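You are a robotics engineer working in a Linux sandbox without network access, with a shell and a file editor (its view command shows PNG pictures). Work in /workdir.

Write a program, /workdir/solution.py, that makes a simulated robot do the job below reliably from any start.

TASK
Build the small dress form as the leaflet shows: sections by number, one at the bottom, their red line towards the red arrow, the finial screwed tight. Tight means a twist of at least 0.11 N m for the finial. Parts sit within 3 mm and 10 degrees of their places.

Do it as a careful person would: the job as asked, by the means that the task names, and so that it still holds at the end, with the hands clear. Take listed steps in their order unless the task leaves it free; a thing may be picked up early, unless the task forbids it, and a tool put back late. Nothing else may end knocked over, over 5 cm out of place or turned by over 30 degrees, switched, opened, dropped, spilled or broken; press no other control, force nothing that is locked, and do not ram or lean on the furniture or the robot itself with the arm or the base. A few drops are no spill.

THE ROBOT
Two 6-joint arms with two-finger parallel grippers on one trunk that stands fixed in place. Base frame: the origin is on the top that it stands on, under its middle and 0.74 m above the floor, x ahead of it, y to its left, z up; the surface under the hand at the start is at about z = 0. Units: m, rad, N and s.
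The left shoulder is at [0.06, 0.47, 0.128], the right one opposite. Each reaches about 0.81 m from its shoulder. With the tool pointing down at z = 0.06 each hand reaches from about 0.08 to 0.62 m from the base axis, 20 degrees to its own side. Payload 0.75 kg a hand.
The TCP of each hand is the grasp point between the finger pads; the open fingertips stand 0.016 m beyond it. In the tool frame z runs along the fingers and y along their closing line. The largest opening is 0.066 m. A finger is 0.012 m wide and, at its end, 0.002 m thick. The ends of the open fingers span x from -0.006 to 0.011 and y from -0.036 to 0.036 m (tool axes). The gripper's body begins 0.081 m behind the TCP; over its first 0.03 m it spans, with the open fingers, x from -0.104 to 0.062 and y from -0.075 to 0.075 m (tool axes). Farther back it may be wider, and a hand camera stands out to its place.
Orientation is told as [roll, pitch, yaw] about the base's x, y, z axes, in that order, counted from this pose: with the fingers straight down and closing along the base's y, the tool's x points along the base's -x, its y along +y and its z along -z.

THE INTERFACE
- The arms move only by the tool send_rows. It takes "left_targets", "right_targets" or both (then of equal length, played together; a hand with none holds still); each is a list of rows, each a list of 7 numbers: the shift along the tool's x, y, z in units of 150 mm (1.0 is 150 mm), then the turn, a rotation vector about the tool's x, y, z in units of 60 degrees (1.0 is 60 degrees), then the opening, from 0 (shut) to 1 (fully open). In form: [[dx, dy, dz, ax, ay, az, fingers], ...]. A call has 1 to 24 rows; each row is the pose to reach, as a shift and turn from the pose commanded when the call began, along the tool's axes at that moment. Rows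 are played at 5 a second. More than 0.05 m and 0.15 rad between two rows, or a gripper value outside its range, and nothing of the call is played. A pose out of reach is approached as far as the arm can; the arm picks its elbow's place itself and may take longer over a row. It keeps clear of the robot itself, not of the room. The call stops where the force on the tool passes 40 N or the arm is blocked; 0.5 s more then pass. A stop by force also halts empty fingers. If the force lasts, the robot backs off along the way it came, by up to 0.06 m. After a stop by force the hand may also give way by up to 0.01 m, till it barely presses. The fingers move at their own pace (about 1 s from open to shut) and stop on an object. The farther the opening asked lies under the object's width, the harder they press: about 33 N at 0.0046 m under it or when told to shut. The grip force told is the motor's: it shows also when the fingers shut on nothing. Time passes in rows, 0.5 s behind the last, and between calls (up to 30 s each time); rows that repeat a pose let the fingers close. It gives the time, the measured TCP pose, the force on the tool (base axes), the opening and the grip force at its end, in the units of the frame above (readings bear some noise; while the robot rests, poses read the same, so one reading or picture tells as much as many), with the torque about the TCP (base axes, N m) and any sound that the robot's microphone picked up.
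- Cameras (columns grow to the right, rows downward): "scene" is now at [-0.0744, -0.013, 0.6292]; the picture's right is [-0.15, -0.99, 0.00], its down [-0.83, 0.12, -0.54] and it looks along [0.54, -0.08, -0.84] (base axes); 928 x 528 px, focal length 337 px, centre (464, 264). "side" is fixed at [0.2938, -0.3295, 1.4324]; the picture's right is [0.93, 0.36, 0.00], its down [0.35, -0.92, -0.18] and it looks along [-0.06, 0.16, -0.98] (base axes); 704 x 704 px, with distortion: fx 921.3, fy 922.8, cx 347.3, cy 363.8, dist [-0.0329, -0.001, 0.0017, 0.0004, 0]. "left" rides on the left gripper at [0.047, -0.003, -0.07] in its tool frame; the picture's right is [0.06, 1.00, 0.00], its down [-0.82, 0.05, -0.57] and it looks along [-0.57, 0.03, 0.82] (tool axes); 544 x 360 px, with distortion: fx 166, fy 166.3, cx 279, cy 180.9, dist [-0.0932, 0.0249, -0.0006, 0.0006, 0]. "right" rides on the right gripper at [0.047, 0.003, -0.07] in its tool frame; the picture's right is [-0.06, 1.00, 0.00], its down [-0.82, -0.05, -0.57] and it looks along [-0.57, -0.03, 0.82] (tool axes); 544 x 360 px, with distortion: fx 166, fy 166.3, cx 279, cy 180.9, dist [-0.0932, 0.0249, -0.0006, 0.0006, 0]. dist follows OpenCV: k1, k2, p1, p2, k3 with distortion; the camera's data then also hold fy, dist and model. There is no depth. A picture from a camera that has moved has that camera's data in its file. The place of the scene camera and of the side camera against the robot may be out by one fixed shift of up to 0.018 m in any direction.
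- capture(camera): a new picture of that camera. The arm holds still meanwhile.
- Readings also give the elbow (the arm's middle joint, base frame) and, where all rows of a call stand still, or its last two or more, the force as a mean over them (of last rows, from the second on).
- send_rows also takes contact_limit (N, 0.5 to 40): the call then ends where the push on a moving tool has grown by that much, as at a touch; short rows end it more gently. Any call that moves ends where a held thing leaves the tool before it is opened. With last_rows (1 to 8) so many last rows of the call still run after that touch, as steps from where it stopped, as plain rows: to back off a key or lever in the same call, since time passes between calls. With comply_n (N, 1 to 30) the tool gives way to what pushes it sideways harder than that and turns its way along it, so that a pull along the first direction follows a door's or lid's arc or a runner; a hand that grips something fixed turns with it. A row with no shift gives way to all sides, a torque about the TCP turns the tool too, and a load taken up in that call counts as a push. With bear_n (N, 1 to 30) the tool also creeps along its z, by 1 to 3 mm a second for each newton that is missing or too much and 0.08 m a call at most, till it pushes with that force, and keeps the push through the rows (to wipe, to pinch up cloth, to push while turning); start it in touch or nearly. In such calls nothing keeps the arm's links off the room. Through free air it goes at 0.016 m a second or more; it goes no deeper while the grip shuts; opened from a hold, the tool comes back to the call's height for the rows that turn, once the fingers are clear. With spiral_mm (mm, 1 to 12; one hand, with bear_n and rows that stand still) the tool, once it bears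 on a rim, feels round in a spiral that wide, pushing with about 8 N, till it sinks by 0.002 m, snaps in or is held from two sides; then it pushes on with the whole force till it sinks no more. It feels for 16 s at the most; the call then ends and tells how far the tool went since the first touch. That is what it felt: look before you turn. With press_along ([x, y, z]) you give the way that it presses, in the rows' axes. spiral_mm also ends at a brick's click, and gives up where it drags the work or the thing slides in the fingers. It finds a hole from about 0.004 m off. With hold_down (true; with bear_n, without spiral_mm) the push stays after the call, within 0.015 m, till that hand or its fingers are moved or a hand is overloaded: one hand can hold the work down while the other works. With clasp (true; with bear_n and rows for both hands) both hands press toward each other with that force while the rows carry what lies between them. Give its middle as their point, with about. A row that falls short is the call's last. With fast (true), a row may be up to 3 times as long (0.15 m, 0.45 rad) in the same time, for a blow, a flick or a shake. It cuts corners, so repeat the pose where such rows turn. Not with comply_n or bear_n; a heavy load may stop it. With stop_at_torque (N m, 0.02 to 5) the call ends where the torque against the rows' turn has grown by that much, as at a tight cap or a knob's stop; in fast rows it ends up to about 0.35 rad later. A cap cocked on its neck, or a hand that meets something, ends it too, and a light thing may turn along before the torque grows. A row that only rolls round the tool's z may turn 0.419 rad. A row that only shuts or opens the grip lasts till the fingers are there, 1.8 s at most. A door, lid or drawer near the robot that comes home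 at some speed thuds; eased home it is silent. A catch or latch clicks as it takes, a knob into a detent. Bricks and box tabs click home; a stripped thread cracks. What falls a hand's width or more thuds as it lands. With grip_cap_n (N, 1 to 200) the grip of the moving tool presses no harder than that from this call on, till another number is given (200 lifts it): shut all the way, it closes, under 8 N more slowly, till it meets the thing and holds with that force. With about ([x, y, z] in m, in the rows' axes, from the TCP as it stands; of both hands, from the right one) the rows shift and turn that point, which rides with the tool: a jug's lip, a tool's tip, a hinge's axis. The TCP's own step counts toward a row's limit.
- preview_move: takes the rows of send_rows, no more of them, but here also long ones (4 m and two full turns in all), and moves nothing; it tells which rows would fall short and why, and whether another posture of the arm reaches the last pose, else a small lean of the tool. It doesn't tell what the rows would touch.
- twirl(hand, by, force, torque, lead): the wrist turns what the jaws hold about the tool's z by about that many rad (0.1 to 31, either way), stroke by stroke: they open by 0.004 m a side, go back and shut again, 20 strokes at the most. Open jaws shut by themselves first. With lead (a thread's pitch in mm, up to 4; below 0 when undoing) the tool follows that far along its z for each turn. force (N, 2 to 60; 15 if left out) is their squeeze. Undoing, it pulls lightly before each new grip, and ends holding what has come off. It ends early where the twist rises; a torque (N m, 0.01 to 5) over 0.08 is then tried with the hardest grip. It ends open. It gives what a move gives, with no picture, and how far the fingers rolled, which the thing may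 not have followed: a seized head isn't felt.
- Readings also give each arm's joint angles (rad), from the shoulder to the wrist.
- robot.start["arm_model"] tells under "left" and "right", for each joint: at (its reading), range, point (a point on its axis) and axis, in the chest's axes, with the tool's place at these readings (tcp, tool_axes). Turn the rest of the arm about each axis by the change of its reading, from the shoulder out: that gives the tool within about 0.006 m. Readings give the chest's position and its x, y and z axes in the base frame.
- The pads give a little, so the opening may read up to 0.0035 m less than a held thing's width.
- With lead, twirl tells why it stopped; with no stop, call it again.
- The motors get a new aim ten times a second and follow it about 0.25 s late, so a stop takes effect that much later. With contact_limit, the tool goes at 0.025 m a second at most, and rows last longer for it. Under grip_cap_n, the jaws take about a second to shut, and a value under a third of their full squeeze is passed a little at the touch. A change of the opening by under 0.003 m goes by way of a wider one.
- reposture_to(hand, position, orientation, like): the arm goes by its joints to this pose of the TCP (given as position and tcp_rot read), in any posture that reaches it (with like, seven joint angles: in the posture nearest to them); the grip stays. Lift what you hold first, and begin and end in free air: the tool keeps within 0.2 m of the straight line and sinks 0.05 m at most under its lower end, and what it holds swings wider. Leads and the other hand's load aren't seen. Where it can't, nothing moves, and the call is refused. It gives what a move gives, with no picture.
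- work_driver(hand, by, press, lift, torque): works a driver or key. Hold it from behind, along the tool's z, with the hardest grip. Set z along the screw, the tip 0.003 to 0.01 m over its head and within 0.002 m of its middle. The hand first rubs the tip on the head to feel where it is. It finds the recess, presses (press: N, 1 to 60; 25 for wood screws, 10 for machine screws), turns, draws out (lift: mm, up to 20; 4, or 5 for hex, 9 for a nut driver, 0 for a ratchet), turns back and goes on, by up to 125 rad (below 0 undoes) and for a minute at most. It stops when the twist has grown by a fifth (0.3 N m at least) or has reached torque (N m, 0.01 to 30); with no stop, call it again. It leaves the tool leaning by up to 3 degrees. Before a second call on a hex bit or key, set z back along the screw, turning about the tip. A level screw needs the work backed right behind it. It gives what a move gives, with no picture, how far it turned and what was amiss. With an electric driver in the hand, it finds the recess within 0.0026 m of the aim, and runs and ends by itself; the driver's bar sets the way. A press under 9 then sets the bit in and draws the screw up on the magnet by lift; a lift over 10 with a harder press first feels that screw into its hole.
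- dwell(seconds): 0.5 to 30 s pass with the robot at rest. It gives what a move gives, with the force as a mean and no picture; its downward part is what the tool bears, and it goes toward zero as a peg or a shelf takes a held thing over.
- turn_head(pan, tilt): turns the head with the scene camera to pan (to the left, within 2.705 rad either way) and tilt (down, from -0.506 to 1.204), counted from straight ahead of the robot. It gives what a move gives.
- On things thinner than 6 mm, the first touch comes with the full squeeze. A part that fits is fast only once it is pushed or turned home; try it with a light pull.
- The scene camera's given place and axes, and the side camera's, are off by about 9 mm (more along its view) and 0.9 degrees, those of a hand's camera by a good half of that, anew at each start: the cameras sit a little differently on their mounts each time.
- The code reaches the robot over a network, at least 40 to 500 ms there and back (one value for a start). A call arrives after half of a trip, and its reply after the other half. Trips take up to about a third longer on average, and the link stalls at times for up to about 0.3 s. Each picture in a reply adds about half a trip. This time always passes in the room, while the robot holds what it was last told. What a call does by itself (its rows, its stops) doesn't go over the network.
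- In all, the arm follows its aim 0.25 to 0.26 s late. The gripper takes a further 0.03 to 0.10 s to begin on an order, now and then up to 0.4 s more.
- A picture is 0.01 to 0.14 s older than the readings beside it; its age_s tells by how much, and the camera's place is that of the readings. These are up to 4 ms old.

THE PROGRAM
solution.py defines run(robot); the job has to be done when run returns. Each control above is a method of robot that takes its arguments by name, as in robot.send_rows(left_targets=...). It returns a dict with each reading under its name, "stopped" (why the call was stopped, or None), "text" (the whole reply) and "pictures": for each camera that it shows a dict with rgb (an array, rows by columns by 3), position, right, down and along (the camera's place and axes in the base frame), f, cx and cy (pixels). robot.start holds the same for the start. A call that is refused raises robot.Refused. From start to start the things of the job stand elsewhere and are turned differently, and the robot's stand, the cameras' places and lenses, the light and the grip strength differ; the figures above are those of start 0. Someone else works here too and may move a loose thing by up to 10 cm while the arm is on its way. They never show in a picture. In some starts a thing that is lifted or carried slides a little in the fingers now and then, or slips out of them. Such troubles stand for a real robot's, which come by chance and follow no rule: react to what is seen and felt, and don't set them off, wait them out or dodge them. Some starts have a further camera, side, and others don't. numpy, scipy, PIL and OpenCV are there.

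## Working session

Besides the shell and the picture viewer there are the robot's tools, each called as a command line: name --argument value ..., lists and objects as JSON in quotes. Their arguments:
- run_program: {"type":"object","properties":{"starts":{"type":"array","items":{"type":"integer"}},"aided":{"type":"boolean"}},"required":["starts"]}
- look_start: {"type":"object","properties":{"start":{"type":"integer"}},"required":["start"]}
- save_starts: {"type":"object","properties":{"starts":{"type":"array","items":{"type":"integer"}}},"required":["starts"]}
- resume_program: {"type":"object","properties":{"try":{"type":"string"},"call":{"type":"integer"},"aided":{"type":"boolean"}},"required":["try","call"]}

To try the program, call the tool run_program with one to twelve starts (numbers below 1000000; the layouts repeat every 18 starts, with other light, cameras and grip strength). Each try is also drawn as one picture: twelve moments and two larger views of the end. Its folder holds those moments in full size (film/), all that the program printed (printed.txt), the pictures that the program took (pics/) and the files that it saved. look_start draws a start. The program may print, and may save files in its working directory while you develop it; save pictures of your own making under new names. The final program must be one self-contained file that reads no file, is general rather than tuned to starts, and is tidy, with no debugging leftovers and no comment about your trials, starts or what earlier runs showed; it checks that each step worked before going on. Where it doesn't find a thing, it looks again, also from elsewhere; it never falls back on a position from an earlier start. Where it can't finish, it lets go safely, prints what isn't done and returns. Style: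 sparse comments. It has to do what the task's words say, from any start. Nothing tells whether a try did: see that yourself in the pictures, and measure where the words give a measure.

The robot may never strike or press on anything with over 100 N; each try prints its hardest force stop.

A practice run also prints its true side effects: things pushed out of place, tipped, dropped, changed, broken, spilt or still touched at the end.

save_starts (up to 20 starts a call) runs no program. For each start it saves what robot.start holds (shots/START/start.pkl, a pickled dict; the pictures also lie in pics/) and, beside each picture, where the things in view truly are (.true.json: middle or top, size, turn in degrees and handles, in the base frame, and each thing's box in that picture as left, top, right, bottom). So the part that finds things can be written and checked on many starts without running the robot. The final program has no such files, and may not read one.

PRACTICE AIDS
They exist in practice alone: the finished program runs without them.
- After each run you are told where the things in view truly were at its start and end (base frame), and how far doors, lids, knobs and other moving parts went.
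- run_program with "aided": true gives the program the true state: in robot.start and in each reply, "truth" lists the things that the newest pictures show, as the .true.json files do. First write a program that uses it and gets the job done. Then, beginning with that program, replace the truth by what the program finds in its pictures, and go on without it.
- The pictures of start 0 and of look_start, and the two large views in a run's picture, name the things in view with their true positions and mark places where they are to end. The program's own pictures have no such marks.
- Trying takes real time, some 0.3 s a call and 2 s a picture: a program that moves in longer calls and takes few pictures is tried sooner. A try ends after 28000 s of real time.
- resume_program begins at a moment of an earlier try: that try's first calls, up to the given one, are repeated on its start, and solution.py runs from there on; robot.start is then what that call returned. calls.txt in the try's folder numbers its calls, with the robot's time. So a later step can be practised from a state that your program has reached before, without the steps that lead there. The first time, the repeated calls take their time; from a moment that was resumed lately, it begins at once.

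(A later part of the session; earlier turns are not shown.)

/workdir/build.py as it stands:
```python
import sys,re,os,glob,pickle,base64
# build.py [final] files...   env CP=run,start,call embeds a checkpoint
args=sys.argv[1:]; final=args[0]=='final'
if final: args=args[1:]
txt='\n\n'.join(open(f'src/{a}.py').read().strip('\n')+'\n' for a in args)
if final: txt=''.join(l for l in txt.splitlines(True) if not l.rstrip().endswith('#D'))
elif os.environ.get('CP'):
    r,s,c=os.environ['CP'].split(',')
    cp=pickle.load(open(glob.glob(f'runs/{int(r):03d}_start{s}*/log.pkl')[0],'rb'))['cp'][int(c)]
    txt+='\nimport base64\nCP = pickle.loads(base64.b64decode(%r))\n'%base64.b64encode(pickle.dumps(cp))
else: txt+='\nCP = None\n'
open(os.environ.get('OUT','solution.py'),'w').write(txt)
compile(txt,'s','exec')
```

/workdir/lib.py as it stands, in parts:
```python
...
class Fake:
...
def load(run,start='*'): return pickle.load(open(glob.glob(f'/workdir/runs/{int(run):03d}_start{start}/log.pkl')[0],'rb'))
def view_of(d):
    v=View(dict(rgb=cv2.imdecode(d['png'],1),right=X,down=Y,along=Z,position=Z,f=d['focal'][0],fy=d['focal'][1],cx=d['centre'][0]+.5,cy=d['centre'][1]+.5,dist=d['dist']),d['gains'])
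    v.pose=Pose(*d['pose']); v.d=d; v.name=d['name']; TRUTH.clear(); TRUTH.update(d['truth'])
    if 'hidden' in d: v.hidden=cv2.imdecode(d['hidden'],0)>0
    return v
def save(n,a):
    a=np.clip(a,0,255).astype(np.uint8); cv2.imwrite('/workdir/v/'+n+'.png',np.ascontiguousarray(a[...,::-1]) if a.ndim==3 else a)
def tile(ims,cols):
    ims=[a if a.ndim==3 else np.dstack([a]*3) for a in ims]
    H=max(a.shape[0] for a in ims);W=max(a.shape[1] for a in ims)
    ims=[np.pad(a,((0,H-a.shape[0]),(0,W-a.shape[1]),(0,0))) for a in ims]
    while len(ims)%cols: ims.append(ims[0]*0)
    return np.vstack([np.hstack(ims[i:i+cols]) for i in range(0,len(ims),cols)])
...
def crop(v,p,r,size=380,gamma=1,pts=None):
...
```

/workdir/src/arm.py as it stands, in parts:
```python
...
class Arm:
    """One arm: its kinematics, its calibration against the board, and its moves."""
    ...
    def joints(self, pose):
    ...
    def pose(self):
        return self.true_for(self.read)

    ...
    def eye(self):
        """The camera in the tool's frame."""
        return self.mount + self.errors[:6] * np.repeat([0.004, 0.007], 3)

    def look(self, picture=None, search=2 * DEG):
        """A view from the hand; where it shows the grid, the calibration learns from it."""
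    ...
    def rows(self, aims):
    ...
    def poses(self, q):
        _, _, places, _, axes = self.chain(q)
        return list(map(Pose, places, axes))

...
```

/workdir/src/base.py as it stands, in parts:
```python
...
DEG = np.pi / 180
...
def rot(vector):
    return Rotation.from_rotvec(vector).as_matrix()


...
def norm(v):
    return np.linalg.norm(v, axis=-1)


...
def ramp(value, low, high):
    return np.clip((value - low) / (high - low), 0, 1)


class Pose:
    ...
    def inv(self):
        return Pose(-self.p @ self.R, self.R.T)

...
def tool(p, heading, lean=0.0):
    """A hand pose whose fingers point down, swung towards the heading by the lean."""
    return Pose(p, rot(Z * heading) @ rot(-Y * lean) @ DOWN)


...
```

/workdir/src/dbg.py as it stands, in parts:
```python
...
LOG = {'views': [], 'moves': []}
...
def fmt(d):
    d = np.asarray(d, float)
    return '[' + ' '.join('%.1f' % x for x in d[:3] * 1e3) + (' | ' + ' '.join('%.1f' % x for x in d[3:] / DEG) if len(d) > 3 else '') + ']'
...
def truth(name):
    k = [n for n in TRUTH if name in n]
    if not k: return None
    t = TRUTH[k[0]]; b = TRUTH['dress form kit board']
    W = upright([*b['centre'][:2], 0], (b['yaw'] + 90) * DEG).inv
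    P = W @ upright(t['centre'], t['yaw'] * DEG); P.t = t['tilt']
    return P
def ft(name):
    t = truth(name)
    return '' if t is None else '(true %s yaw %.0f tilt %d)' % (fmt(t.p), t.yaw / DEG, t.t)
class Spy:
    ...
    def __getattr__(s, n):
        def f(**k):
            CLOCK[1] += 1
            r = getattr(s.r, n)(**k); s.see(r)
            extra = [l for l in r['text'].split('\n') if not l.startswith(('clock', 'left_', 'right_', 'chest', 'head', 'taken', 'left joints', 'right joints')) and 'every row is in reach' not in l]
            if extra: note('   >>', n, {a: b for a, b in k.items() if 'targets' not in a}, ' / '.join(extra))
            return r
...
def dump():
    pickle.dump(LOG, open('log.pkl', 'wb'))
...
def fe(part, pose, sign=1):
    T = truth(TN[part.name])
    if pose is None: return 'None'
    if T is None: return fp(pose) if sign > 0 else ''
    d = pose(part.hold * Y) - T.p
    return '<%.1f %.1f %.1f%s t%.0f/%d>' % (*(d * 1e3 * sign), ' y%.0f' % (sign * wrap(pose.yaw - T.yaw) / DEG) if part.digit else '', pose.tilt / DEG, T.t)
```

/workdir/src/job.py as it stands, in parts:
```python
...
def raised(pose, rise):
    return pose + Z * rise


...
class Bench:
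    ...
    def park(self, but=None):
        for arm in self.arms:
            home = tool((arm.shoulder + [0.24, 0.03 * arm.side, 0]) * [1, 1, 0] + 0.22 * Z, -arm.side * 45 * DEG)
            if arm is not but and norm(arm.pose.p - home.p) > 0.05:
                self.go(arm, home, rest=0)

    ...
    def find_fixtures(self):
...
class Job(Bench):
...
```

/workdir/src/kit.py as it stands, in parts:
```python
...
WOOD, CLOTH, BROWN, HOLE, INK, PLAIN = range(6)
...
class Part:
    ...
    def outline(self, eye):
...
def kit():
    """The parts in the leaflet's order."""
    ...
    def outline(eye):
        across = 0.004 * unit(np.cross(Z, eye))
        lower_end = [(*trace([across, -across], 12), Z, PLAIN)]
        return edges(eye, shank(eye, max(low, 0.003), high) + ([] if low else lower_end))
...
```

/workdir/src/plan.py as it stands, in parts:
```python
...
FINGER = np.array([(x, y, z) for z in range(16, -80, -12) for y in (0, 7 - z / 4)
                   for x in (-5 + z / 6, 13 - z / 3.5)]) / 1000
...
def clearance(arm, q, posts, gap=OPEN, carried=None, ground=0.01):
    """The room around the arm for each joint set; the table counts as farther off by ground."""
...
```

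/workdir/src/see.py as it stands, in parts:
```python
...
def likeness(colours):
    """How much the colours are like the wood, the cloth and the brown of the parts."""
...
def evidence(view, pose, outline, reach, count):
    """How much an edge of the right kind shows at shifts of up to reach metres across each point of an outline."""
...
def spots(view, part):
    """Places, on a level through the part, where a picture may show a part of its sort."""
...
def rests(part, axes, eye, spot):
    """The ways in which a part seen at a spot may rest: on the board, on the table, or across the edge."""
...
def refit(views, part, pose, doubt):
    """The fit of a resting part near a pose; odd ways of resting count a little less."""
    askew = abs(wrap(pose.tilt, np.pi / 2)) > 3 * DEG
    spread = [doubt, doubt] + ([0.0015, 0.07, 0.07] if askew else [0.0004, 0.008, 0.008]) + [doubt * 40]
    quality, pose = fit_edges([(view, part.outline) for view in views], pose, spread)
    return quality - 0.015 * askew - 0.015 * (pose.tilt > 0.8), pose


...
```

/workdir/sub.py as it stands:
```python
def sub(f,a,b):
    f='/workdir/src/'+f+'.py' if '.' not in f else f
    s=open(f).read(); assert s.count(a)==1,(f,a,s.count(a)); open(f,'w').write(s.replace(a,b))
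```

```bash
cd /workdir && grep "Trying\|TROUBLE\|rejected\|shortfall\|blocked" runs/019_start*/printed.txt | cut -c6-150; grep ">> prev" runs/019_start*/printed.txt | cut -c6-420 | head -12
```

```text
019_start1/printed.txt:Trying again: the right arm stopped short (stopped in row 5 (right hand): the held thing left the tool; the commanded pose
019_start1/printed.txt: 174   365s v41 TROUBLE (true [21.0 -206.0 20.0] yaw -122 tilt 0)
019_start17/printed.txt:  57   131s v21 rejected right lean 56
019_start17/printed.txt:  58   131s v21 rejected right lean 56
019_start17/printed.txt:  59   131s v21 rejected right lean 56
019_start17/printed.txt:  60   131s v21 rejected right lean 56
019_start17/printed.txt:  61   131s v21 rejected right lean 56
019_start17/printed.txt:  62   131s v21 rejected right lean 56
019_start17/printed.txt:  63   131s v21 rejected right lean 56
019_start17/printed.txt:  64   131s v21 rejected right lean 56
019_start17/printed.txt:  65   131s v21 rejected right lean 56
019_start17/printed.txt:  66   131s v21 rejected right lean 56
019_start17/printed.txt:  67   131s v21 rejected right lean 56
019_start17/printed.txt:  68   131s v21 rejected right lean 56
019_start17/printed.txt: 228   460s v49 rejected right lean 42
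019_start17/printed.txt: 229   460s v49 rejected right lean 56
019_start6/printed.txt:Trying again: the section 4 has slipped.
019_start6/printed.txt: 218   447s v51 TROUBLE (true [-53.0 3.0 319.0] yaw -91 tilt 3)
019_start6/printed.txt: 286   577s v62 rejected left lean 0
019_start6/printed.txt: 287   577s v62 rejected left lean 0
019_start6/printed.txt: 288   577s v62 rejected left lean 15
019_start6/printed.txt: 289   577s v62 rejected left lean 15
019_start6/printed.txt: 290   577s v62 rejected left lean 30
019_start6/printed.txt: 291   577s v62 rejected left lean 34
019_start6/printed.txt: 292   577s v62 rejected left lean 45
019_start6/printed.txt: 293   577s v62 rejected left lean 0
019_start6/printed.txt: 294   577s v62 rejected left lean 0
019_start6/printed.txt: 295   577s v62 rejected left lean 15
019_start6/printed.txt: 296   577s v62 rejected left lean 15
019_start6/printed.txt: 297   577s v62 rejected left lean 30
019_start6/printed.txt: 298   577s v62 rejected left lean 34
019_start6/printed.txt: 299   577s v62 rejected left lean 45
019_start6/printed.txt: 300   577s v62 rejected left lean 45
019_start7/printed.txt:Trying again: the section 5 has slipped.
019_start7/printed.txt: 228   453s v53 TROUBLE (true [-56.0 0.0 318.0] yaw -90 tilt 32)
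019_start7/printed.txt:Trying again: the section 5 does not come down on the board.
019_start7/printed.txt: 231   461s v53 TROUBLE (true [-93.0 -119.0 33.0] yaw -91 tilt 27)
019_start8/printed.txt:Trying again: the right arm stopped short (stopped in row 5 (right hand): the held thing left the tool; the commanded pose
019_start8/printed.txt: 257   571s v59 TROUBLE (true [-136.0 -112.0 20.0] yaw -176 tilt 0)
019_start17/printed.txt:  57   131s v21    >> preview_move {} right hand would fall short: row 10, 11, 12, 13 (row 10: the arm would meet the robot's body; short by 0.012 m and 0.07 rad; no clear posture reaches the last pose from here)
019_start17/printed.txt:  58   131s v21    >> preview_move {} right hand would fall short: row 9, 10, 11, 12 (row 9: the arm would meet the robot's body; short by 0.013 m and 0.07 rad; no clear posture reaches the last pose from here)
019_start17/printed.txt:  59   131s v21    >> preview_move {} right hand would fall short: row 11, 12, 13, 14 (row 11: the arm would meet the robot's body; short by 0.009 m and 0.052 rad; no clear posture reaches the last pose from here)
019_start17/printed.txt:  60   131s v21    >> preview_move {} right hand would fall short: row 15, 16, 17, 18, 19 (row 15: the arm would meet the robot's body; short by 0.013 m and 0.105 rad; no clear posture reaches the last pose from here)
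019_start17/printed.txt:  61   131s v21    >> preview_move {} right hand would fall short: row 12, 13, 14, 15 (row 12: the arm would meet the robot's body; short by 0.009 m and 0.052 rad; no clear posture reaches the last pose from here; it does with the tool turned by [-0.279, -0.314, 0.314] rad about the base axes)
019_start17/printed.txt:  62   131s v21    >> preview_move {} right hand would fall short: row 14, 15, 16 (row 14: the arm would meet the robot's body; short by 0.016 m and 0.0 rad; another posture of the arm reaches the last pose)
019_start17/printed.txt:  63   131s v21    >> preview_move {} right hand would fall short: row 10, 11, 12, 13 (row 10: the arm would meet the robot's body; short by 0.012 m and 0.07 rad; no clear posture reaches the last pose from here)
019_start17/printed.txt:  64   131s v21    >> preview_move {} right hand would fall short: row 9, 10, 11, 12 (row 9: the arm would meet the robot's body; short by 0.013 m and 0.07 rad; no clear posture reaches the last pose from here)
019_start17/printed.txt:  65   131s v21    >> preview_move {} right hand would fall short: row 11, 12, 13, 14 (row 11: the arm would meet the robot's body; short by 0.009 m and 0.052 rad; no clear posture reaches the last pose from here)
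019_start17/printed.txt:  66   131s v21    >> preview_move {} right hand would fall short: row 15, 16, 17, 18, 19 (row 15: the arm would meet the robot's body; short by 0.013 m and 0.105 rad; no clear posture reaches the last pose from here)
019_start17/printed.txt:  67   131s v21    >> preview_move {} right hand would fall short: row 12, 13, 14, 15 (row 12: the arm would meet the robot's body; short by 0.009 m and 0.052 rad; no clear posture reaches the last pose from here; it does with the tool turned by [-0.279, -0.314, 0.314] rad about the base axes)
019_start17/printed.txt:  68   131s v21    >> preview_move {} right hand would fall short: row 14, 15, 16 (row 14: the arm would meet the robot's body; short by 0.016 m and 0.0 rad; another posture of the arm reaches the last pose)
```

```bash
cd /workdir && for s in 1 8; do grep -v "settle\|look \[" runs/019_start$s/printed.txt | grep -B4 -A9 "Trying" | cut -c1-170; echo; done;  for s in 6 7; do grep -v "settle\|look \[" runs/019_start$s/printed.txt | grep -B3 -A6 "Trying" | cut -c1-170; echo; done
```

```text
 168   351s v40 plan section 3 [19.2 -203.7 19.9] yaw -121.3 tilt 0.1 right lean 56 spot None
 170   357s v41 inspect section 3 0.66 0.64 <0.5 0.3 -0.1 y0 t0/0> own <0.6 0.8 -0.4 y0 t0/0>
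 173   363s v41 gripped 48.1 [-0.2 0.2 -0.5] <0.7 0.3 -0.1 y0 t0/0>
 174   365s v41    >> send_rows {} stopped in row 5 (right hand): the held thing left the tool; the commanded pose is now the measured one
Trying again: the right arm stopped short (stopped in row 5 (right hand): the held thing left the tool; the commanded pose is now the measured one).
 174   365s v41 TROUBLE (true [21.0 -206.0 20.0] yaw -122 tilt 0)
 177   373s v41 CHECKPOINT section 3
 178   373s v42 survey section 3 0.69 <-0.3 -0.1 -0.1 y-1 t0/0>
 178   373s v42 strays 5 []
 179   373s v42 plan section 3 [20.6 -206.0 19.9] yaw -122.9 tilt 0.1 right lean 0 spot [0.0 -150.0 20.0] yaw -90.2 tilt 0.0
 181   378s v43 inspect section 3 0.66 0.64 <-0.0 0.1 -0.4 y-1 t0/0> own <0.0 0.3 -0.9 y-1 t0/0>
 184   384s v43 gripped 49.0 [-0.3 -0.3 -2.1] <0.7 0.2 -0.4 y1 t0/0>
 187   390s v43 set down [0.4 0.2 -0.8 | -0.0 -0.1 -0.3] <0.5 0.2 -0.8 y1 t0/0>
 190   392s v43 plan section 3 [0.0 -150.0 20.0] yaw -90.2 tilt 0.0 right lean 56 spot None

 251   556s v58 plan section 7 [-134.1 -113.6 19.9] yaw -176.8 tilt 0.2 right lean 42 spot None
 253   562s v59 inspect section 7 0.56 0.50 <0.8 0.7 -0.1 y-1 t0/0> own <0.7 0.5 -0.0 y-2 t1/0>
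 256   568s v59 gripped 47.6 [-0.4 -0.4 -1.2] <0.8 0.1 -0.1 y-1 t0/0>
 257   571s v59    >> send_rows {} stopped in row 5 (right hand): the held thing left the tool; the commanded pose is now the measured one
Trying again: the right arm stopped short (stopped in row 5 (right hand): the held thing left the tool; the commanded pose is now the measured one).
 257   571s v59 TROUBLE (true [-136.0 -112.0 20.0] yaw -176 tilt 0)
 260   579s v59 CHECKPOINT section 7
 261   579s v60 survey section 7 0.64 <1.1 0.4 -0.1 y-1 t0/0>
 261   579s v60 strays 0 []
 262   579s v60 plan section 7 [-134.9 -112.1 19.9] yaw -177.3 tilt 0.2 right lean 42 spot None
 264   585s v61 inspect section 7 0.56 0.50 <1.0 0.2 -0.1 y-1 t0/0> own <0.9 0.1 -0.0 y-1 t1/0>
 267   592s v61 gripped 46.7 [0.6 1.1 -1.0] <1.1 0.1 -0.1 y-1 t1/0>
 271   599s v63 in hand 0.38 [-2.0 -1.5 -1.4 | 0.3 -3.0 0.2] err <0.8 0.1 -0.6 y-1 t3/4> gap 45.2
 271   599s v63 tip 0.66 [0.3 -0.2 224.0] err [0.5 0.0 1.0]

 211   434s v49 inspect section 4 0.63 0.64 <0.4 -0.5 -0.4 y1 t1/0> own <0.4 -0.6 -0.5 y0 t1/0>
 214   440s v49 gripped 41.8 [0.1 -0.9 -0.0] <1.3 -0.5 -0.4 y1 t1/0>
 218   447s v51 in hand 0.19 [-2.1 2.9 7.8 | 2.1 -0.0 0.5] err <-0.7 1.1 -3.4 y1 t2/3> gap 40.3
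Trying again: the section 4 has slipped.
 218   447s v51 TROUBLE (true [-53.0 3.0 319.0] yaw -91 tilt 3)
 221   455s v51 set down [1.0 1.5 -2.3 | 0.1 0.1 0.3] <0.6 -1.5 -10.3 y0 t0/3>
 224   461s v51 CHECKPOINT section 4
 225   461s v51 plan section 4 [-60.0 150.0 20.0] yaw -90.0 tilt 0.0 left lean 42 spot None
 227   465s v52 inspect section 4 0.63 0.63 <0.7 -0.2 -0.4 y1 t0/0> own <0.7 -0.5 -0.7 y1 t1/0>
 230   470s v52 gripped 41.8 [-1.0 -0.5 0.2] <1.1 -0.2 -0.4 y0 t0/0>

 220   439s v51 inspect section 5 0.64 0.69 <0.2 0.8 0.1 y-1 t0/0> own <0.0 0.7 -0.0 y-1 t0/0>
 223   445s v51 gripped 54.0 [-0.9 0.2 -0.0] <0.2 0.0 0.1 y-0 t0/0>
 228   453s v53 in hand 0.15 [1.5 0.0 1.2 | -5.7 -0.3 1.4] err <2.9 4.2 -2.6 y1 t7/32> gap 54.0
Trying again: the section 5 has slipped.
 228   453s v53 TROUBLE (true [-56.0 0.0 318.0] yaw -90 tilt 32)
 231   461s v53 set down [1.6 4.7 11.1 | 2.1 -0.6 -0.3] <-0.0 3.7 -1.9 y1 t2/27>
Trying again: the section 5 does not come down on the board.
 231   461s v53 TROUBLE (true [-93.0 -119.0 33.0] yaw -91 tilt 27)
 234   467s v53 set down [2.8 4.0 6.8 | 1.2 -0.8 0.1] <0.2 3.0 -2.3 y0 t1/18>
 237   473s v53 CHECKPOINT section 5
 238   473s v53 plan section 5 [0.0 -120.0 20.0] yaw -90.0 tilt 0.0 right lean 42 spot None
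 240   477s v54 inspect section 5 0.66 0.67 <0.1 0.6 -0.2 y0 t0/0> own <0.1 0.3 -0.1 y1 t0/0>
 245   486s v54 gripped 54.0 [-1.1 1.0 0.4] <0.1 0.6 -0.2 y-0 t0/0>
```

```bash
cd /workdir && grep -h "in hand\|PLACED" runs/019_start{1,7,17}/printed.txt | awk '/in hand/{a=$0} /PLACED/{print substr(a,17), "  ##", $5,$6,$7}' | cut -c1-130; grep ">> prev" runs/019_start6/printed.txt | cut -c55-300
```

```text
   ## pole 0.58 [0.0
in hand 0.56 [0.1 -1.7 0.7 | 0.5 0.4 0.0] err <0.2 -0.8 0.3 t1/1> gap 28.7   ## spacer 0.55 [0.1
in hand 0.35 [1.2 -1.4 0.5 | 0.9 0.9 -0.4] err <1.4 0.2 -0.3 y-1 t1/1> gap 54.2   ## section 1 0.61
in hand 0.46 [-0.3 0.8 -2.4 | -1.5 2.1 0.5] err <0.2 -0.2 0.9 y-1 t2/3> gap 54.8   ## section 2 0.51
in hand 0.33 [1.0 -1.7 0.0 | 0.0 1.2 -2.5] err <1.1 0.1 -1.0 y-2 t1/0> gap 47.6   ## section 3 0.55
in hand 0.50 [0.0 0.0 -0.1 | -0.4 0.3 0.8] err <0.7 -0.4 -0.2 y1 t0/1> gap 41.5   ## section 4 0.49
in hand 0.46 [0.1 -2.6 0.6 | -0.0 0.4 0.9] err <0.4 -1.3 -0.3 y0 t1/1> gap 53.6   ## section 5 0.60
in hand 0.58 [0.2 0.6 0.7 | 0.2 0.2 1.3] err <1.7 -0.2 -0.5 y1 t1/1> gap 56.8   ## section 6 0.52
in hand 0.40 [0.1 -0.9 0.2 | -0.3 -0.5 -1.6] err <0.8 0.0 -1.0 y-2 t0/1> gap 47.8   ## section 7 0.48
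in hand 0.45 [-0.1 0.8 0.1 | 0.3 -0.1 0.0] err <1.0 0.3 -1.2 t1/1> gap 24.9   ## neck piece 0.49
in hand 0.51 [0.1 1.1 -2.2 | 1.3 0.3 0.0] err <-0.1 -0.4 -0.8 t0/0> gap 25.2   ## finial 0.68 [-0.4
in hand 0.51 [0.1 1.1 -2.2 | 1.3 0.3 0.0] err <-0.1 -0.4 -0.8 t0/0> gap 25.2   ## pole 0.54 [0.0
in hand 0.54 [0.2 0.1 -0.6 | 0.1 -0.6 -0.0] err <1.0 -0.1 -0.6 t0/0> gap 28.5   ## spacer 0.53 [-0.0
in hand 0.41 [-0.4 -1.2 0.3 | 0.5 0.6 0.7] err <0.6 -0.4 0.7 y2 t1/1> gap 54.6   ## section 1 0.57
in hand 0.38 [0.4 -0.3 0.2 | -1.7 0.4 1.1] err <0.4 -0.4 1.0 y1 t2/0> gap 55.5   ## section 2 0.43
in hand 0.42 [0.3 -1.1 0.1 | 0.8 0.6 0.3] err <0.8 -0.4 -0.4 y1 t1/0> gap 48.0   ## section 3 0.49
in hand 0.36 [-1.2 0.5 2.6 | -3.8 0.4 -2.7] err <-1.1 0.2 2.0 y-2 t3/1> gap 41.7   ## section 4 0.42
in hand 0.51 [0.0 -1.6 1.9 | -0.2 -2.2 -0.4] err <0.6 -0.8 -0.1 y1 t3/3> gap 53.7   ## section 5 0.54
in hand 0.45 [0.6 0.4 0.7 | 0.2 0.4 1.6] err <0.1 -0.5 -0.4 y3 t0/1> gap 56.7   ## section 6 0.45
in hand 0.41 [-0.2 -1.7 0.6 | -1.8 0.4 -0.9] err <1.7 -1.6 -1.0 y-2 t3/1> gap 48.3   ## section 7 0.44
in hand 0.38 [0.0 0.8 0.5 | -0.6 -0.0 -0.0] err <0.3 0.6 -1.0 t0/2> gap 25.5   ## neck piece 0.45
in hand 0.48 [0.1 -0.4 -0.3 | -0.6 0.2 -0.0] err <1.8 -1.4 -0.5 t2/2> gap 25.2   ## finial 0.66 [-0.7
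in hand 0.48 [0.1 -0.4 -0.3 | -0.6 0.2 -0.0] err <1.8 -1.4 -0.5 t2/2> gap 25.2   ## pole 0.54 [0.0
in hand 0.54 [-0.1 -0.7 0.5 | -0.2 0.3 -0.0] err <1.1 0.1 -0.2 t0/1> gap 28.8   ## spacer 0.49 [0.0
in hand 0.36 [0.2 0.1 0.0 | -0.1 0.7 -0.2] err <1.2 -0.2 -0.1 y0 t1/1> gap 54.2   ## section 1 0.52
in hand 0.41 [-0.8 -0.3 0.3 | -0.7 0.1 -1.2] err <0.6 0.1 0.8 y-1 t1/0> gap 55.4   ## section 2 0.46
in hand 0.37 [0.1 0.1 0.4 | 0.2 0.7 -0.0] err <0.4 -0.3 -0.1 y0 t1/1> gap 48.9   ## section 3 0.47
in hand 0.44 [-0.1 -0.2 0.1 | 0.3 -0.1 0.4] err <1.0 -0.6 0.5 y0 t1/1> gap 41.6   ## section 4 0.44
in hand 0.43 [-0.1 -0.2 0.4 | -0.0 0.6 -0.2] err <0.9 -0.3 0.2 y-0 t1/1> gap 54.0   ## section 5 0.51
in hand 0.55 [0.2 -0.7 -0.2 | -0.9 -0.5 0.2] err <1.4 -0.7 -0.2 y0 t0/1> gap 56.9   ## section 6 0.47
in hand 0.34 [-0.8 1.7 0.8 | -4.6 -0.4 0.3] err <0.2 1.9 -0.3 y-1 t6/1> gap 47.3   ## section 7 0.41
in hand 0.38 [-0.1 1.2 1.0 | 0.5 0.2 0.0] err <1.4 0.1 -0.0 t1/1> gap 25.2   ## neck piece 0.46
in hand 0.49 [0.1 -0.1 0.3 | 1.1 0.5 -0.0] err <0.5 -1.4 0.4 t1/1> gap 25.4   ## finial 0.66 [-0.7
fall short: row 10, 11, 12 (row 10: the arm would meet the robot's body; short by 0.047 m and 0.017 rad; no clear posture reaches the last pose from here; it does with the tool turned by [0.367, 0.367, 0.07] rad about the base axes)
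fall short: row 17, 18, 19 (row 17: the arm would meet the robot's body; short by 0.05 m and 0.035 rad; no clear posture reaches the last pose from here; it does with the tool turned by [0.367, 0.367, 0.07] rad about the base axes)
fall short: row 9, 10, 11, 12 (row 9: the arm would meet the robot's body; short by 0.004 m and 0.035 rad; no clear posture reaches the last pose from here; it does with the tool turned by [0.332, 0.349, 0.192] rad about the base axes)
fall short: row 10, 11, 12 (row 10: the arm would meet the robot's body; short by 0.049 m and 0.017 rad; no clear posture reaches the last pose from here; it does with the tool turned by [0.157, 0.175, 0.105] rad about the base axes)
fall short: row 12, 13, 14 (row 12: the arm would meet the robot's body; short by 0.051 m and 0.052 rad; no clear posture reaches the last pose from here; it does with the tool turned by [0.14, 0.157, 0.157] rad about the base axes)
fall short: row 11, 12, 13 (row 11: the arm would meet the robot's body; short by 0.051 m and 0.017 rad; no clear posture reaches the last pose from here; it does with the tool turned by [0.122, 0.157, 0.175] rad about the base axes)
fall short: row 14, 15, 16 (row 14: the arm would meet the robot's body; short by 0.049 m and 0.035 rad; no clear posture reaches the last pose from here; it does with the tool turned by [0.087, 0.122, 0.209] rad about the base axes)
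fall short: row 10, 11, 12 (row 10: the arm would meet the robot's body; short by 0.047 m and 0.017 rad; no clear posture reaches the last pose from here; it does with the tool turned by [0.367, 0.367, 0.07] rad about the base axes)
fall short: row 17, 18, 19 (row 17: the arm would meet the robot's body; short by 0.05 m and 0.035 rad; no clear posture reaches the last pose from here; it does with the tool turned by [0.367, 0.367, 0.07] rad about the base axes)
fall short: row 9, 10, 11, 12 (row 9: the arm would meet the robot's body; short by 0.004 m and 0.035 rad; no clear posture reaches the last pose from here; it does with the tool turned by [0.332, 0.349, 0.192] rad about the base axes)
fall short: row 10, 11, 12 (row 10: the arm would meet the robot's body; short by 0.049 m and 0.017 rad; no clear posture reaches the last pose from here; it does with the tool turned by [0.157, 0.175, 0.105] rad about the base axes)
fall short: row 12, 13, 14 (row 12: the arm would meet the robot's body; short by 0.051 m and 0.052 rad; no clear posture reaches the last pose from here; it does with the tool turned by [0.14, 0.157, 0.157] rad about the base axes)
fall short: row 11, 12, 13 (row 11: the arm would meet the robot's body; short by 0.051 m and 0.017 rad; no clear posture reaches the last pose from here; it does with the tool turned by [0.122, 0.157, 0.175] rad about the base axes)
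fall short: row 10, 11, 12 (row 10: the arm would meet the robot's body; short by 0.051 m and 0.035 rad; no clear posture reaches the last pose from here; it does with the tool turned by [0.332, 0.262, -0.314] rad about the base axes)
fall short: row 14, 15, 16 (row 14: the arm would meet the robot's body; short by 0.049 m and 0.035 rad; no clear posture reaches the last pose from here; it does with the tool turned by [0.087, 0.122, 0.209] rad about the base axes)
```

```bash
cd /workdir && grep "inspect\|survey" runs/019_start*/printed.txt | awk '{t=$3; sub("s","",t); if ($5=="survey" && t+0<20) next; print}' | awk '$5=="survey" || ($5=="inspect" && (($6=="section"||$6=="neck") ? ($8<0.5||$9<0.5) : ($7<0.5||$8<0.5)))' | cut -c10-150 | head -30; grep -h "PLACED" runs/019_start*/printed.txt | sed 's/.*PLACED //; s/pole (true.*//' | awk '{print}' | sort | grep "section [47]\|neck" | cut -c1-110
```

```text
start1/printed.txt: 178   373s v42 survey section 3 0.69 <-0.3 -0.1 -0.1 y-1 t0/0>
start12/printed.txt:  56   132s v22 inspect spacer 0.42 0.07 <-60.3 -27.6 -0.2 t0/0> own <-59.6 -27.1 -0.2 t0/0>
start12/printed.txt:  59   140s v23 survey spacer 0.42 <-12.7 13.1 -1.2 t75/0>
start12/printed.txt:  61   143s v24 survey spacer 0.32 <-13.7 16.2 -0.4 t79/0>
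start12/printed.txt:  63   147s v25 survey spacer 0.58 <3.3 -3.1 -4.8 t90/0>
start12/printed.txt: 330   694s v75 inspect finial 0.62 0.49 <-0.4 0.5 -0.2 t90/90> own <-1.5 0.4 -0.6 t90/90>
start6/printed.txt:  66   146s v25 inspect spacer 0.57 0.45 <0.3 0.2 -0.9 t90/90> own <0.7 -0.2 -1.3 t90/90>
start8/printed.txt: 261   579s v60 survey section 7 0.64 <1.1 0.4 -0.1 y-1 t0/0>
neck piece 0.45 [0.5 -0.2 -1.2 | 0.0 0.0 0.0] true <0.2 -0.1 -1.0 t0/0> 
neck piece 0.46 [0.1 -0.6 -1.3 | 0.0 0.0 0.0] true <-0.9 -0.1 -1.0 t0/0> 
neck piece 0.46 [0.9 0.1 -1.0 | 0.0 0.0 0.0] true <-0.2 -0.2 -1.0 t0/0> 
neck piece 0.48 [0.1 -0.0 -0.7 | 0.0 0.0 0.0] true <-0.6 -0.1 -1.0 t0/0> 
neck piece 0.49 [0.7 -0.9 -1.1 | 0.0 0.0 0.0] true <-0.6 -1.2 -1.0 t0/0> 
section 4 0.40 [0.3 -0.2 -0.9 | 0.0 0.0 0.4] true <-0.6 -0.2 0.0 y-1 t0/0> 
section 4 0.42 [1.1 0.4 -0.5 | 0.0 0.0 2.4] true <0.6 -0.1 0.0 y2 t0/0> 
section 4 0.44 [0.7 0.5 -0.9 | 0.0 0.0 -0.2] true <-0.5 -0.1 0.0 y-1 t0/0> 
section 4 0.49 [0.1 -0.3 -0.7 | 0.0 0.0 -0.3] true <-1.2 -0.2 0.0 y-1 t0/0> 
section 4 0.49 [0.3 0.5 -0.9 | 0.0 0.0 0.1] true <-1.2 0.9 0.0 y-0 t0/0> 
section 4 0.50 [0.3 0.2 -0.8 | 0.0 0.0 -0.6] true <-0.8 -0.2 0.0 y-1 t0/0> 
section 7 0.41 [0.2 0.1 -0.7 | 0.0 0.0 -0.7] true <-0.7 -0.2 -1.0 y1 t0/0> 
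section 7 0.41 [0.2 0.1 -0.8 | 0.0 0.0 -0.1] true <-0.4 -0.1 -1.0 y1 t0/0> 
section 7 0.42 [0.5 0.1 -0.7 | 0.0 0.0 0.0] true <-0.1 -0.1 -1.0 y1 t0/0> 
section 7 0.44 [-0.2 0.6 -0.6 | 0.0 0.0 0.7] true <-0.3 0.9 -1.0 y2 t0/0> 
section 7 0.48 [0.1 -0.6 -0.5 | 0.0 0.0 1.2] true <-0.1 -0.2 -1.0 y2 t0/0> 
```

```bash
cd /workdir && cat > src/x3.py <<'E'
def run(robot):
    spy = Spy(robot)
    job = Job(spy)
    job.find_fixtures()
    job.arms = [Arm(spy, name, job.base) for name in ('left', 'right')]
    rng = np.random.default_rng(1)
    LOG['prev'] = []
    for arm in job.arms:
        arm.look(robot.start['pictures'][arm.name], search=6 * DEG)
    job.park()
    for arm in job.arms:
        n = 0
        while n < 450:
            r, a = rng.uniform(0.11, 0.21), rng.uniform(-100, 20) * DEG * arm.side
            p = arm.shoulder * [1, 1, 0] + [r * np.cos(a), r * np.sin(a), rng.uniform(0.018, 0.05)]
            P = tool(p, rng.uniform(-np.pi, np.pi), rng.uniform(-45, 70) * DEG) @ Pose(0 * Z, rot(X * rng.uniform(-15, 15) * DEG))
            q = arm.joints(P)
            if min((q - arm.limits[:, 0]).min(), (arm.limits[:, 1] - q).min()) < 0.03: continue
            c = clearance(arm, q, [], ground=1)[0]
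            if not 0.005 < c < 0.1: continue
            up = arm.joints(raised(P, 0.12))
            path = np.vstack([np.linspace(arm.joints(arm.read), up, 7)[1:], [q]])
            try: t = robot.preview_move(**arm.rows(arm.poses(path)))['text']
            except robot.Refused as e: t = 'REFUSED ' + str(e)
            LOG['prev'].append((arm.name, P.p - arm.shoulder * [1, 1, 0], P.R, q, t)); n += 1
    dump(); print(('.' * 250 + '\n') * 8)
E
python3 build.py base dbg arm kit see plan job x3
```

```text
(no output)
```

run_program --starts '[6]' --aided true

```text
start 6: the program ran to its end; ended at 134 s after 904 calls; force stops 0; side effects: none; picture: runs/020_start6/film.png
truly, at the start (base frame, m): wooden spacer middle [0.448, -0.203, 0.015], turned 87.0 degrees; thigh section middle [0.322, -0.172, 0.02], turned 65.0 degrees; hip section middle [0.237, 0.193, 0.02], turned 101.0 degrees; belly section middle [0.38, -0.045, 0.02], turned -156.0 degrees; waist section middle [0.338, 0.426, 0.02], turned -5.0 degrees; rib section middle [0.237, -0.312, 0.02], turned 51.0 degrees; bust section middle [0.131, 0.33, 0.018], turned 41.0 degrees; shoulder section middle [0.214, -0.149, 0.02], turned 83.0 degrees; neck piece middle [0.416, 0.382, 0.018], turned 102.0 degrees; square pole middle [0.352, 0.21, 0.133], turned -90.0 degrees; finial middle [0.336, -0.411, 0.013], turned 176.0 degrees; dress form kit board middle [0.282, 0.05, 0.022], turned -90.0 degrees; form foot middle [0.232, 0.05, 0.026], turned -90.0 degrees; dress form leaflet middle [0.54, 0.12, 0.133], turned -91.0 degrees
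truly, at the end (base frame, m): wooden spacer middle [0.448, -0.203, 0.015], turned 87.0 degrees; thigh section middle [0.322, -0.172, 0.02], turned 65.0 degrees; hip section middle [0.237, 0.193, 0.02], turned 101.0 degrees; belly section middle [0.38, -0.045, 0.02], turned -156.0 degrees; waist section middle [0.338, 0.426, 0.02], turned -5.0 degrees; rib section middle [0.237, -0.312, 0.02], turned 51.0 degrees; bust section middle [0.131, 0.33, 0.018], turned 41.0 degrees; shoulder section middle [0.214, -0.149, 0.02], turned 83.0 degrees; neck piece middle [0.416, 0.382, 0.018], turned 102.0 degrees; square pole middle [0.352, 0.21, 0.133], turned -90.0 degrees; finial middle [0.336, -0.411, 0.013], turned 176.0 degrees
   2     1s v1 left look [6.5 14.5 -1.2 | 4.0 -2.2 -1.2] rest [0.0 -0.0 0.1 | 0.0 -0.0 -0.0]
   2     1s v2 right look [3.9 21.6 -6.6 | -1.2 -1.4 -3.2] rest [-0.1 -0.0 0.1 | -0.0 -0.0 -0.0]
..........................................................................................................................................................................................................................................................
..........................................................................................................................................................................................................................................................
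..........................................................................................................................................................................................................................................................
..........................................................................................................................................................................................................................................................
..........................................................................................................................................................................................................................................................
..........................................................................................................................................................................................................................................................
..........................................................................................................................................................................................................................................................
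..........................................................................................................................................................................................................................................................
```

```bash
cd /workdir && export OMP_NUM_THREADS=1 && cat > t.py <<'E'
from lib import *
import re,collections
D=load(20,6)['prev']
print(collections.Counter(re.sub(r'short by.*','',d[4])[5:] for d in D).most_common(8))
f=Fake(6); arm=Arm(f,'left',Pose()); print(arm.limits,arm.shoulder,arm.lengths)
D=[d for d in D if 'every row' in d[4] or ('row 7:' in d[4] and "robot's body" in d[4])]
y=np.array(['every row' not in d[4] for d in D]); print(len(D),y.mean())
def blk(*spans): return np.array(list(itertools.product(*[np.linspace(a, b, int((b - a) / 10) + 2) for a, b in spans]))) / 1000
G=dict(rail=blk((-20, 20), (-75, 75), (-110, -81)),cam=blk((35, 62), (-14, 14), (-100, -73)),d405=np.vstack([blk((-105, -88), (-21, 21), (-130, -96)),blk((-80, -30), (-21, 21), (-140, -105))]),body=blk((-35, 35), (-40, 40), (-190, -120)),fing=np.vstack([FINGER+Y*.033,(FINGER+Y*.033)*[1,-1,1]]))
PT={k:np.array([g@d[2].T+d[1] for d in D]) for k,g in G.items()}
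A=np.concatenate(list(PT.values()),1)
best=[]
for r in np.arange(.06,.14,.005):
  for top in np.arange(.08,.25,.01):
    c=np.maximum(norm(A[...,:2])-r,A[...,2]-top).min(1); best.append((np.mean((c<0)!=y),r,top))
print(sorted(best)[:4])
# free-space envelope from accepted poses
F=A[~y].reshape(-1,3)
for z in np.arange(0,.24,.02):
    m=(F[:,2]>z)&(F[:,2]<z+.02); print('%.2f'%z,{k:round(float(np.min(np.r_[1,norm((P:=PT[k][~y].reshape(-1,3))[(P[:,2]>z)&(P[:,2]<z+.02),:2])])),3) for k in G})
E
python3 t.py
```

```text
[(' row is in reach', 442), ("hand would fall short: row 7 (row 7: the arm would meet the robot's body; ", 229), (" hand would fall short: row 7 (row 7: the arm would meet the robot's body; ", 229)]
[[-3.05  3.05]
 [-1.82  1.22]
 [ 0.03  3.11]
 [-3.05  3.05]
 [-1.83  2.2 ]
 [-3.05  3.05]] [0.06 0.47 0.13] (np.float64(0.3058928570594613), np.float64(0.3000441300875589), np.float64(0.19972183155579162))
900 0.5088888888888888
[(np.float64(0.058888888888888886), np.float64(0.11500000000000005), np.float64(0.09)), (np.float64(0.06333333333333334), np.float64(0.11500000000000005), np.float64(0.08)), (np.float64(0.07222222222222222), np.float64(0.11000000000000004), np.float64(0.09)), (np.float64(0.07666666666666666), np.float64(0.12000000000000005), np.float64(0.08))]
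0.00 {'rail': 1.0, 'cam': 0.184, 'd405': 0.2, 'body': 1.0, 'fing': 0.109}
0.02 {'rail': 0.129, 'cam': 0.171, 'd405': 0.194, 'body': 0.181, 'fing': 0.108}
0.04 {'rail': 0.125, 'cam': 0.129, 'd405': 0.115, 'body': 0.177, 'fing': 0.11}
0.06 {'rail': 0.117, 'cam': 0.103, 'd405': 0.113, 'body': 0.172, 'fing': 0.109}
0.08 {'rail': 0.095, 'cam': 0.086, 'd405': 0.065, 'body': 0.123, 'fing': 0.105}
0.10 {'rail': 0.087, 'cam': 0.067, 'd405': 0.063, 'body': 0.104, 'fing': 0.094}
0.12 {'rail': 0.088, 'cam': 0.066, 'd405': 0.062, 'body': 0.084, 'fing': 0.104}
0.14 {'rail': 0.092, 'cam': 0.085, 'd405': 0.055, 'body': 0.075, 'fing': 1.0}
0.16 {'rail': 0.097, 'cam': 0.14, 'd405': 0.056, 'body': 0.063, 'fing': 1.0}
0.18 {'rail': 1.0, 'cam': 1.0, 'd405': 0.058, 'body': 0.054, 'fing': 1.0}
0.20 {'rail': 1.0, 'cam': 1.0, 'd405': 0.089, 'body': 0.068, 'fing': 1.0}
0.22 {'rail': 1.0, 'cam': 1.0, 'd405': 1.0, 'body': 0.071, 'fing': 1.0}
```

```bash
cd /workdir && export OMP_NUM_THREADS=1 && cat >> t.py <<'E'
print()
Ff=PT['fing'][~y].reshape(-1,3); sd=np.repeat([1 if d[0]=='left' else -1 for d,k in zip(D,y) if not k],PT['fing'].shape[1]); m=Ff[:,2]<.08
ang=np.arctan2(Ff[:,1]*sd,Ff[:,0])/DEG
print([(a,round(float(norm(Ff[m&(ang>a)&(ang<a+10),:2]).min()),3)) for a in range(-110,30,10)])
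best=[]
rr=norm(A[...,:2]); rail=PT['rail']; r2=norm(rail[...,:2])
for r in (.108,.11,.112,.114,.116):
  for top in (.07,.075,.08,.085,.09):
    c=np.maximum(rr-r,A[...,2]-top).min(1)
    for rb in (.06,.07,.08,.085,.09,.095):
      c2=np.minimum(c,np.minimum(r2.min(1)-rb,rr.min(1)-.055)); best.append((np.sum((c2<0)!=y),np.sum((c2>0)&y),r,top,rb))
print(sorted(best)[:6])
E
python3 t.py | tail -2
```

```text
[(-110, 0.115), (-100, 0.115), (-90, 0.109), (-80, 0.108), (-70, 0.11), (-60, 0.115), (-50, 0.116), (-40, 0.119), (-30, 0.117), (-20, 0.112), (-10, 0.111), (0, 0.111), (10, 0.119), (20, 0.123)]
[(np.int64(47), np.int64(19), 0.116, 0.085, 0.09), (np.int64(47), np.int64(27), 0.114, 0.085, 0.09), (np.int64(49), np.int64(15), 0.116, 0.085, 0.095), (np.int64(49), np.int64(19), 0.114, 0.09, 0.09), (np.int64(49), np.int64(23), 0.114, 0.085, 0.095), (np.int64(49), np.int64(25), 0.116, 0.08, 0.09)]
```

```bash
cd /workdir && export OMP_NUM_THREADS=1; grep -v "settle\|look \[" runs/019_start12/printed.txt | sed -n 19,40p | cut -c1-160; cat > t.py <<'E'
from lib import *
L=load(19,12); ims=[]
for k in 21,22,23,24,25:
    v=view_of(L['views'][k]); T=truth('spacer'); print(ft('spacer'))
    ims.append(crop(v,T.p,45,300))
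v=view_of(L['views'][22])
save('a',tile([tile(ims[:3],3),tile(ims[3:],3)],1)); save('b',v.rgb)
E
python3 t.py
```

```text
  52   122s v21 PLACED pole 0.57 [0.0 0.0 0.0 | 0.1 0.5 0.0] true <0.4 -0.1 -0.5 t0/0> pole (true [-50.0 0.0 143.0] yaw -89 tilt 0)
  52   122s v21 strays 0 []
  52   122s v21 CHECKPOINT spacer
  53   122s v21 plan spacer [-6.5 -490.4 20.2] yaw -0.2 tilt 0.0 right lean 56 spot None
  56   132s v22 inspect spacer 0.42 0.07 <-60.3 -27.6 -0.2 t0/0> own <-59.6 -27.1 -0.2 t0/0>
  59   140s v23 survey spacer 0.42 <-12.7 13.1 -1.2 t75/0>
  59   140s v23 strays 0 ['spacer']
  61   143s v24 survey spacer 0.32 <-13.7 16.2 -0.4 t79/0>
  61   143s v24 strays 0 ['spacer']
  63   147s v25 survey spacer 0.58 <3.3 -3.1 -4.8 t90/0>
  63   147s v25 strays 0 []
  64   147s v25 plan spacer [57.3 -466.1 15.2] yaw -122.0 tilt 90.0 right lean 34 spot [-30.0 -300.0 29.0] yaw -89.7 tilt 0.0
  67   156s v26 inspect spacer 0.71 0.64 <0.4 -0.8 -0.5 t0/0> own <0.6 -1.1 -0.7 t0/0>
  68   156s v26 plan spacer [54.4 -463.8 19.5] yaw 139.3 tilt 0.2 right lean 56 spot None
  72   170s v27 inspect spacer 0.65 0.56 <0.1 -0.2 -0.0 t0/0> own <0.2 0.1 -0.1 t0/0>
  75   176s v27 gripped 28.8 [0.5 0.8 -0.1] <-0.1 -0.1 -0.0 t0/0>
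  80   185s v29 in hand 0.55 [1.2 -0.3 0.0 | 0.5 0.1 0.0] err <-0.1 -1.0 0.9 t1/2> gap 28.8
  80   185s v29 tip 0.60 [2.0 -1.0 224.0] err [1.6 -0.9 1.0]
  84   194s v29 probe [-0.2 0.4 -12.7 | 0.2 -0.0 0.0] [1.1 0.8 4.5] <1.4 -0.5 0.3 t0/0>
  85   196s v29 probe [0.4 -0.1 -30.9 | -0.0 0.2 -0.1] [-1.  -0.9  2.8] <2.0 -0.0 0.1 t0/1>
  86   201s v29 low [-0.0 1.6 6.9 | 0.0 0.0 -0.3] [-0.6 -0.5  3.6] <0.6 0.7 -0.1 t0/1>
  89   208s v29 seated [-0.2 0.5 0.2 | 0.4 0.2 0.1] [-3.4 -3.6  9.1] <0.4 0.6 0.2 t0/0>
(true [54.0 -463.0 20.0] yaw -2 tilt 0)
(true [54.0 -463.0 20.0] yaw -2 tilt 0)
(true [54.0 -463.0 20.0] yaw -2 tilt 0)
(true [54.0 -463.0 20.0] yaw -2 tilt 0)
(true [54.0 -463.0 20.0] yaw -2 tilt 0)
```

View /workdir/v/a.png

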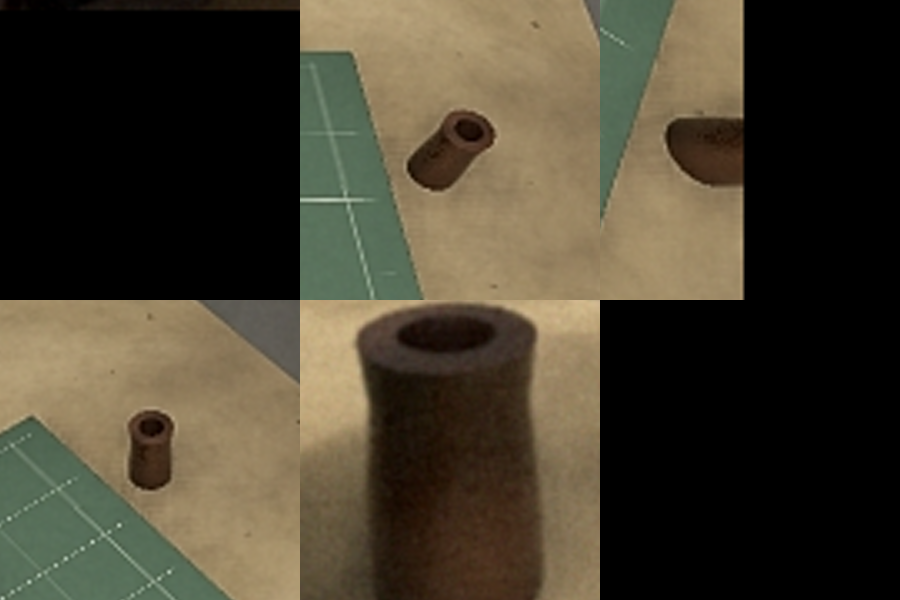

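```bash
cd /workdir && export OMP_NUM_THREADS=1 && cat > t.py <<'E'
from lib import *
K=kit();p=K[1];ims=[]
for r,s,k in (19,12,22),(19,12,24),(18,1,3):
    v=view_of(load(r,s)['views'][k]); T=truth('spacer')
    S=[s for s in spots(v,p) if norm(s-T.p)<.04]; print([fmt(s-T.p) for s in S])
    for s in S:
        for R in rests(p,np.eye(3),v.pose.p,s): print('  rough',evidence(v,R,p.outline,.002,5)[0].max(1).mean(), (lambda f:(f[0],fe(p,f[1])))(refit([v],p,R,.004)))
    c=crop(v,T.p,40,300); ims+=[c,likeness(c)[BROWN]*ramp(c[...,0]/(c[...,1]+8),2.1,1.7)*255]
save('a',tile(ims,4))
E
python3 t.py
```

```text
['[-12.0 11.0 0.0]']
  rough 0.4637076 (np.float64(0.3666960299015045), '<-14.6 15.1 -0.2 t0/0>')
['[-12.0 11.0 0.0]']
  rough 0.4797732 (np.float64(0.4012446105480194), '<-17.4 14.6 -0.1 t0/0>')
['[-17.0 3.0 5.0]']
  rough 0.4333343 (np.float64(0.3254011273384094), '<-29.0 7.6 13.9 t0/90>')
  rough 0.4371612 (np.float64(0.3178236186504364), '<-28.2 7.6 4.8 t0/90>')
  rough 0.38096857 (np.float64(0.5577002620697021), '<-10.3 4.7 11.6 t29/90>')
```

View /workdir/v/a.png

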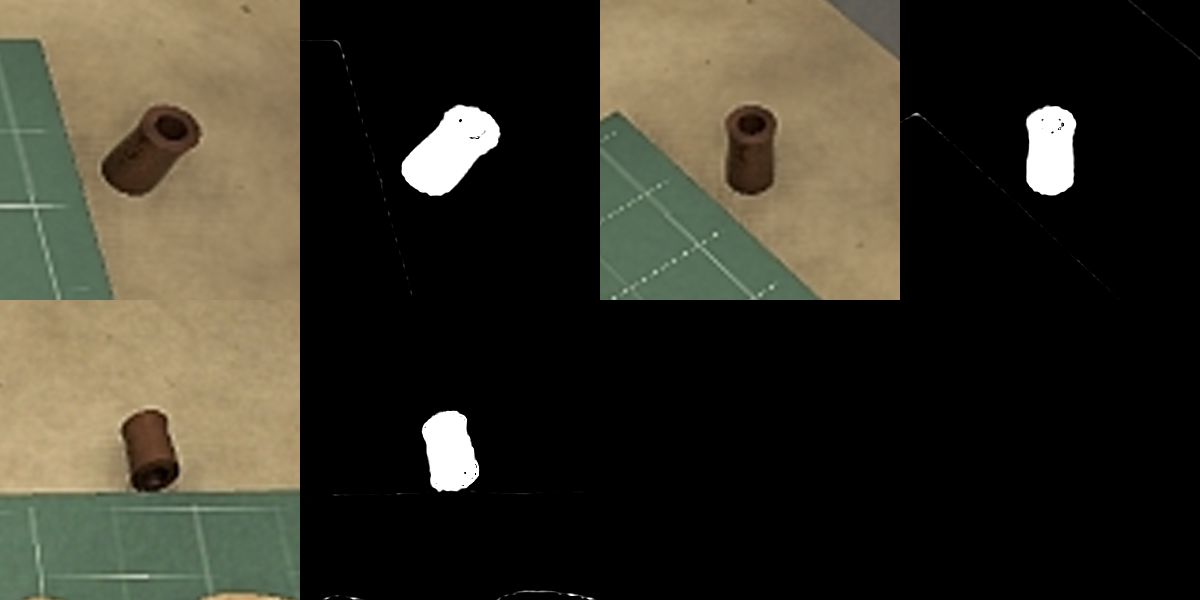

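```bash
cd /workdir && export OMP_NUM_THREADS=1 && python3 - <<'E'
from sub import sub
sub('see',"""    return places[found][np.argsort(-value[found])]
""","""    middles = []
    for row, column in np.argwhere(found)[np.argsort(-value[found])]:
        near = np.s_[max(row - 16, 0):row + 17, max(column - 16, 0):column + 17]
        labels = ndimage.label(value[near] > 0.7 * value[row, column])[0]
        middles.append(places[near][labels == labels[min(row, 16), min(column, 16)]].mean(0))
    return middles
""")
E
cat > t.py <<'E'
from lib import *
K=kit();ims=[]
for r,s,k,n in (19,7,51,6),(19,6,49,5):
    L=load(r,s);p=K[n]
    o,sc=view_of(L['views'][k]),view_of(L['views'][k+1]); H=Pose(*sc.d['held'])
    for v,rad in (o,150),(sc,70):
        ims.append(crop(v,H.p,rad,450,.7,H(p.outline(H.inv(v.pose.p))[0])))
save('a',tile(ims,2))
E
python3 t.py
```

```text
(no output)
```

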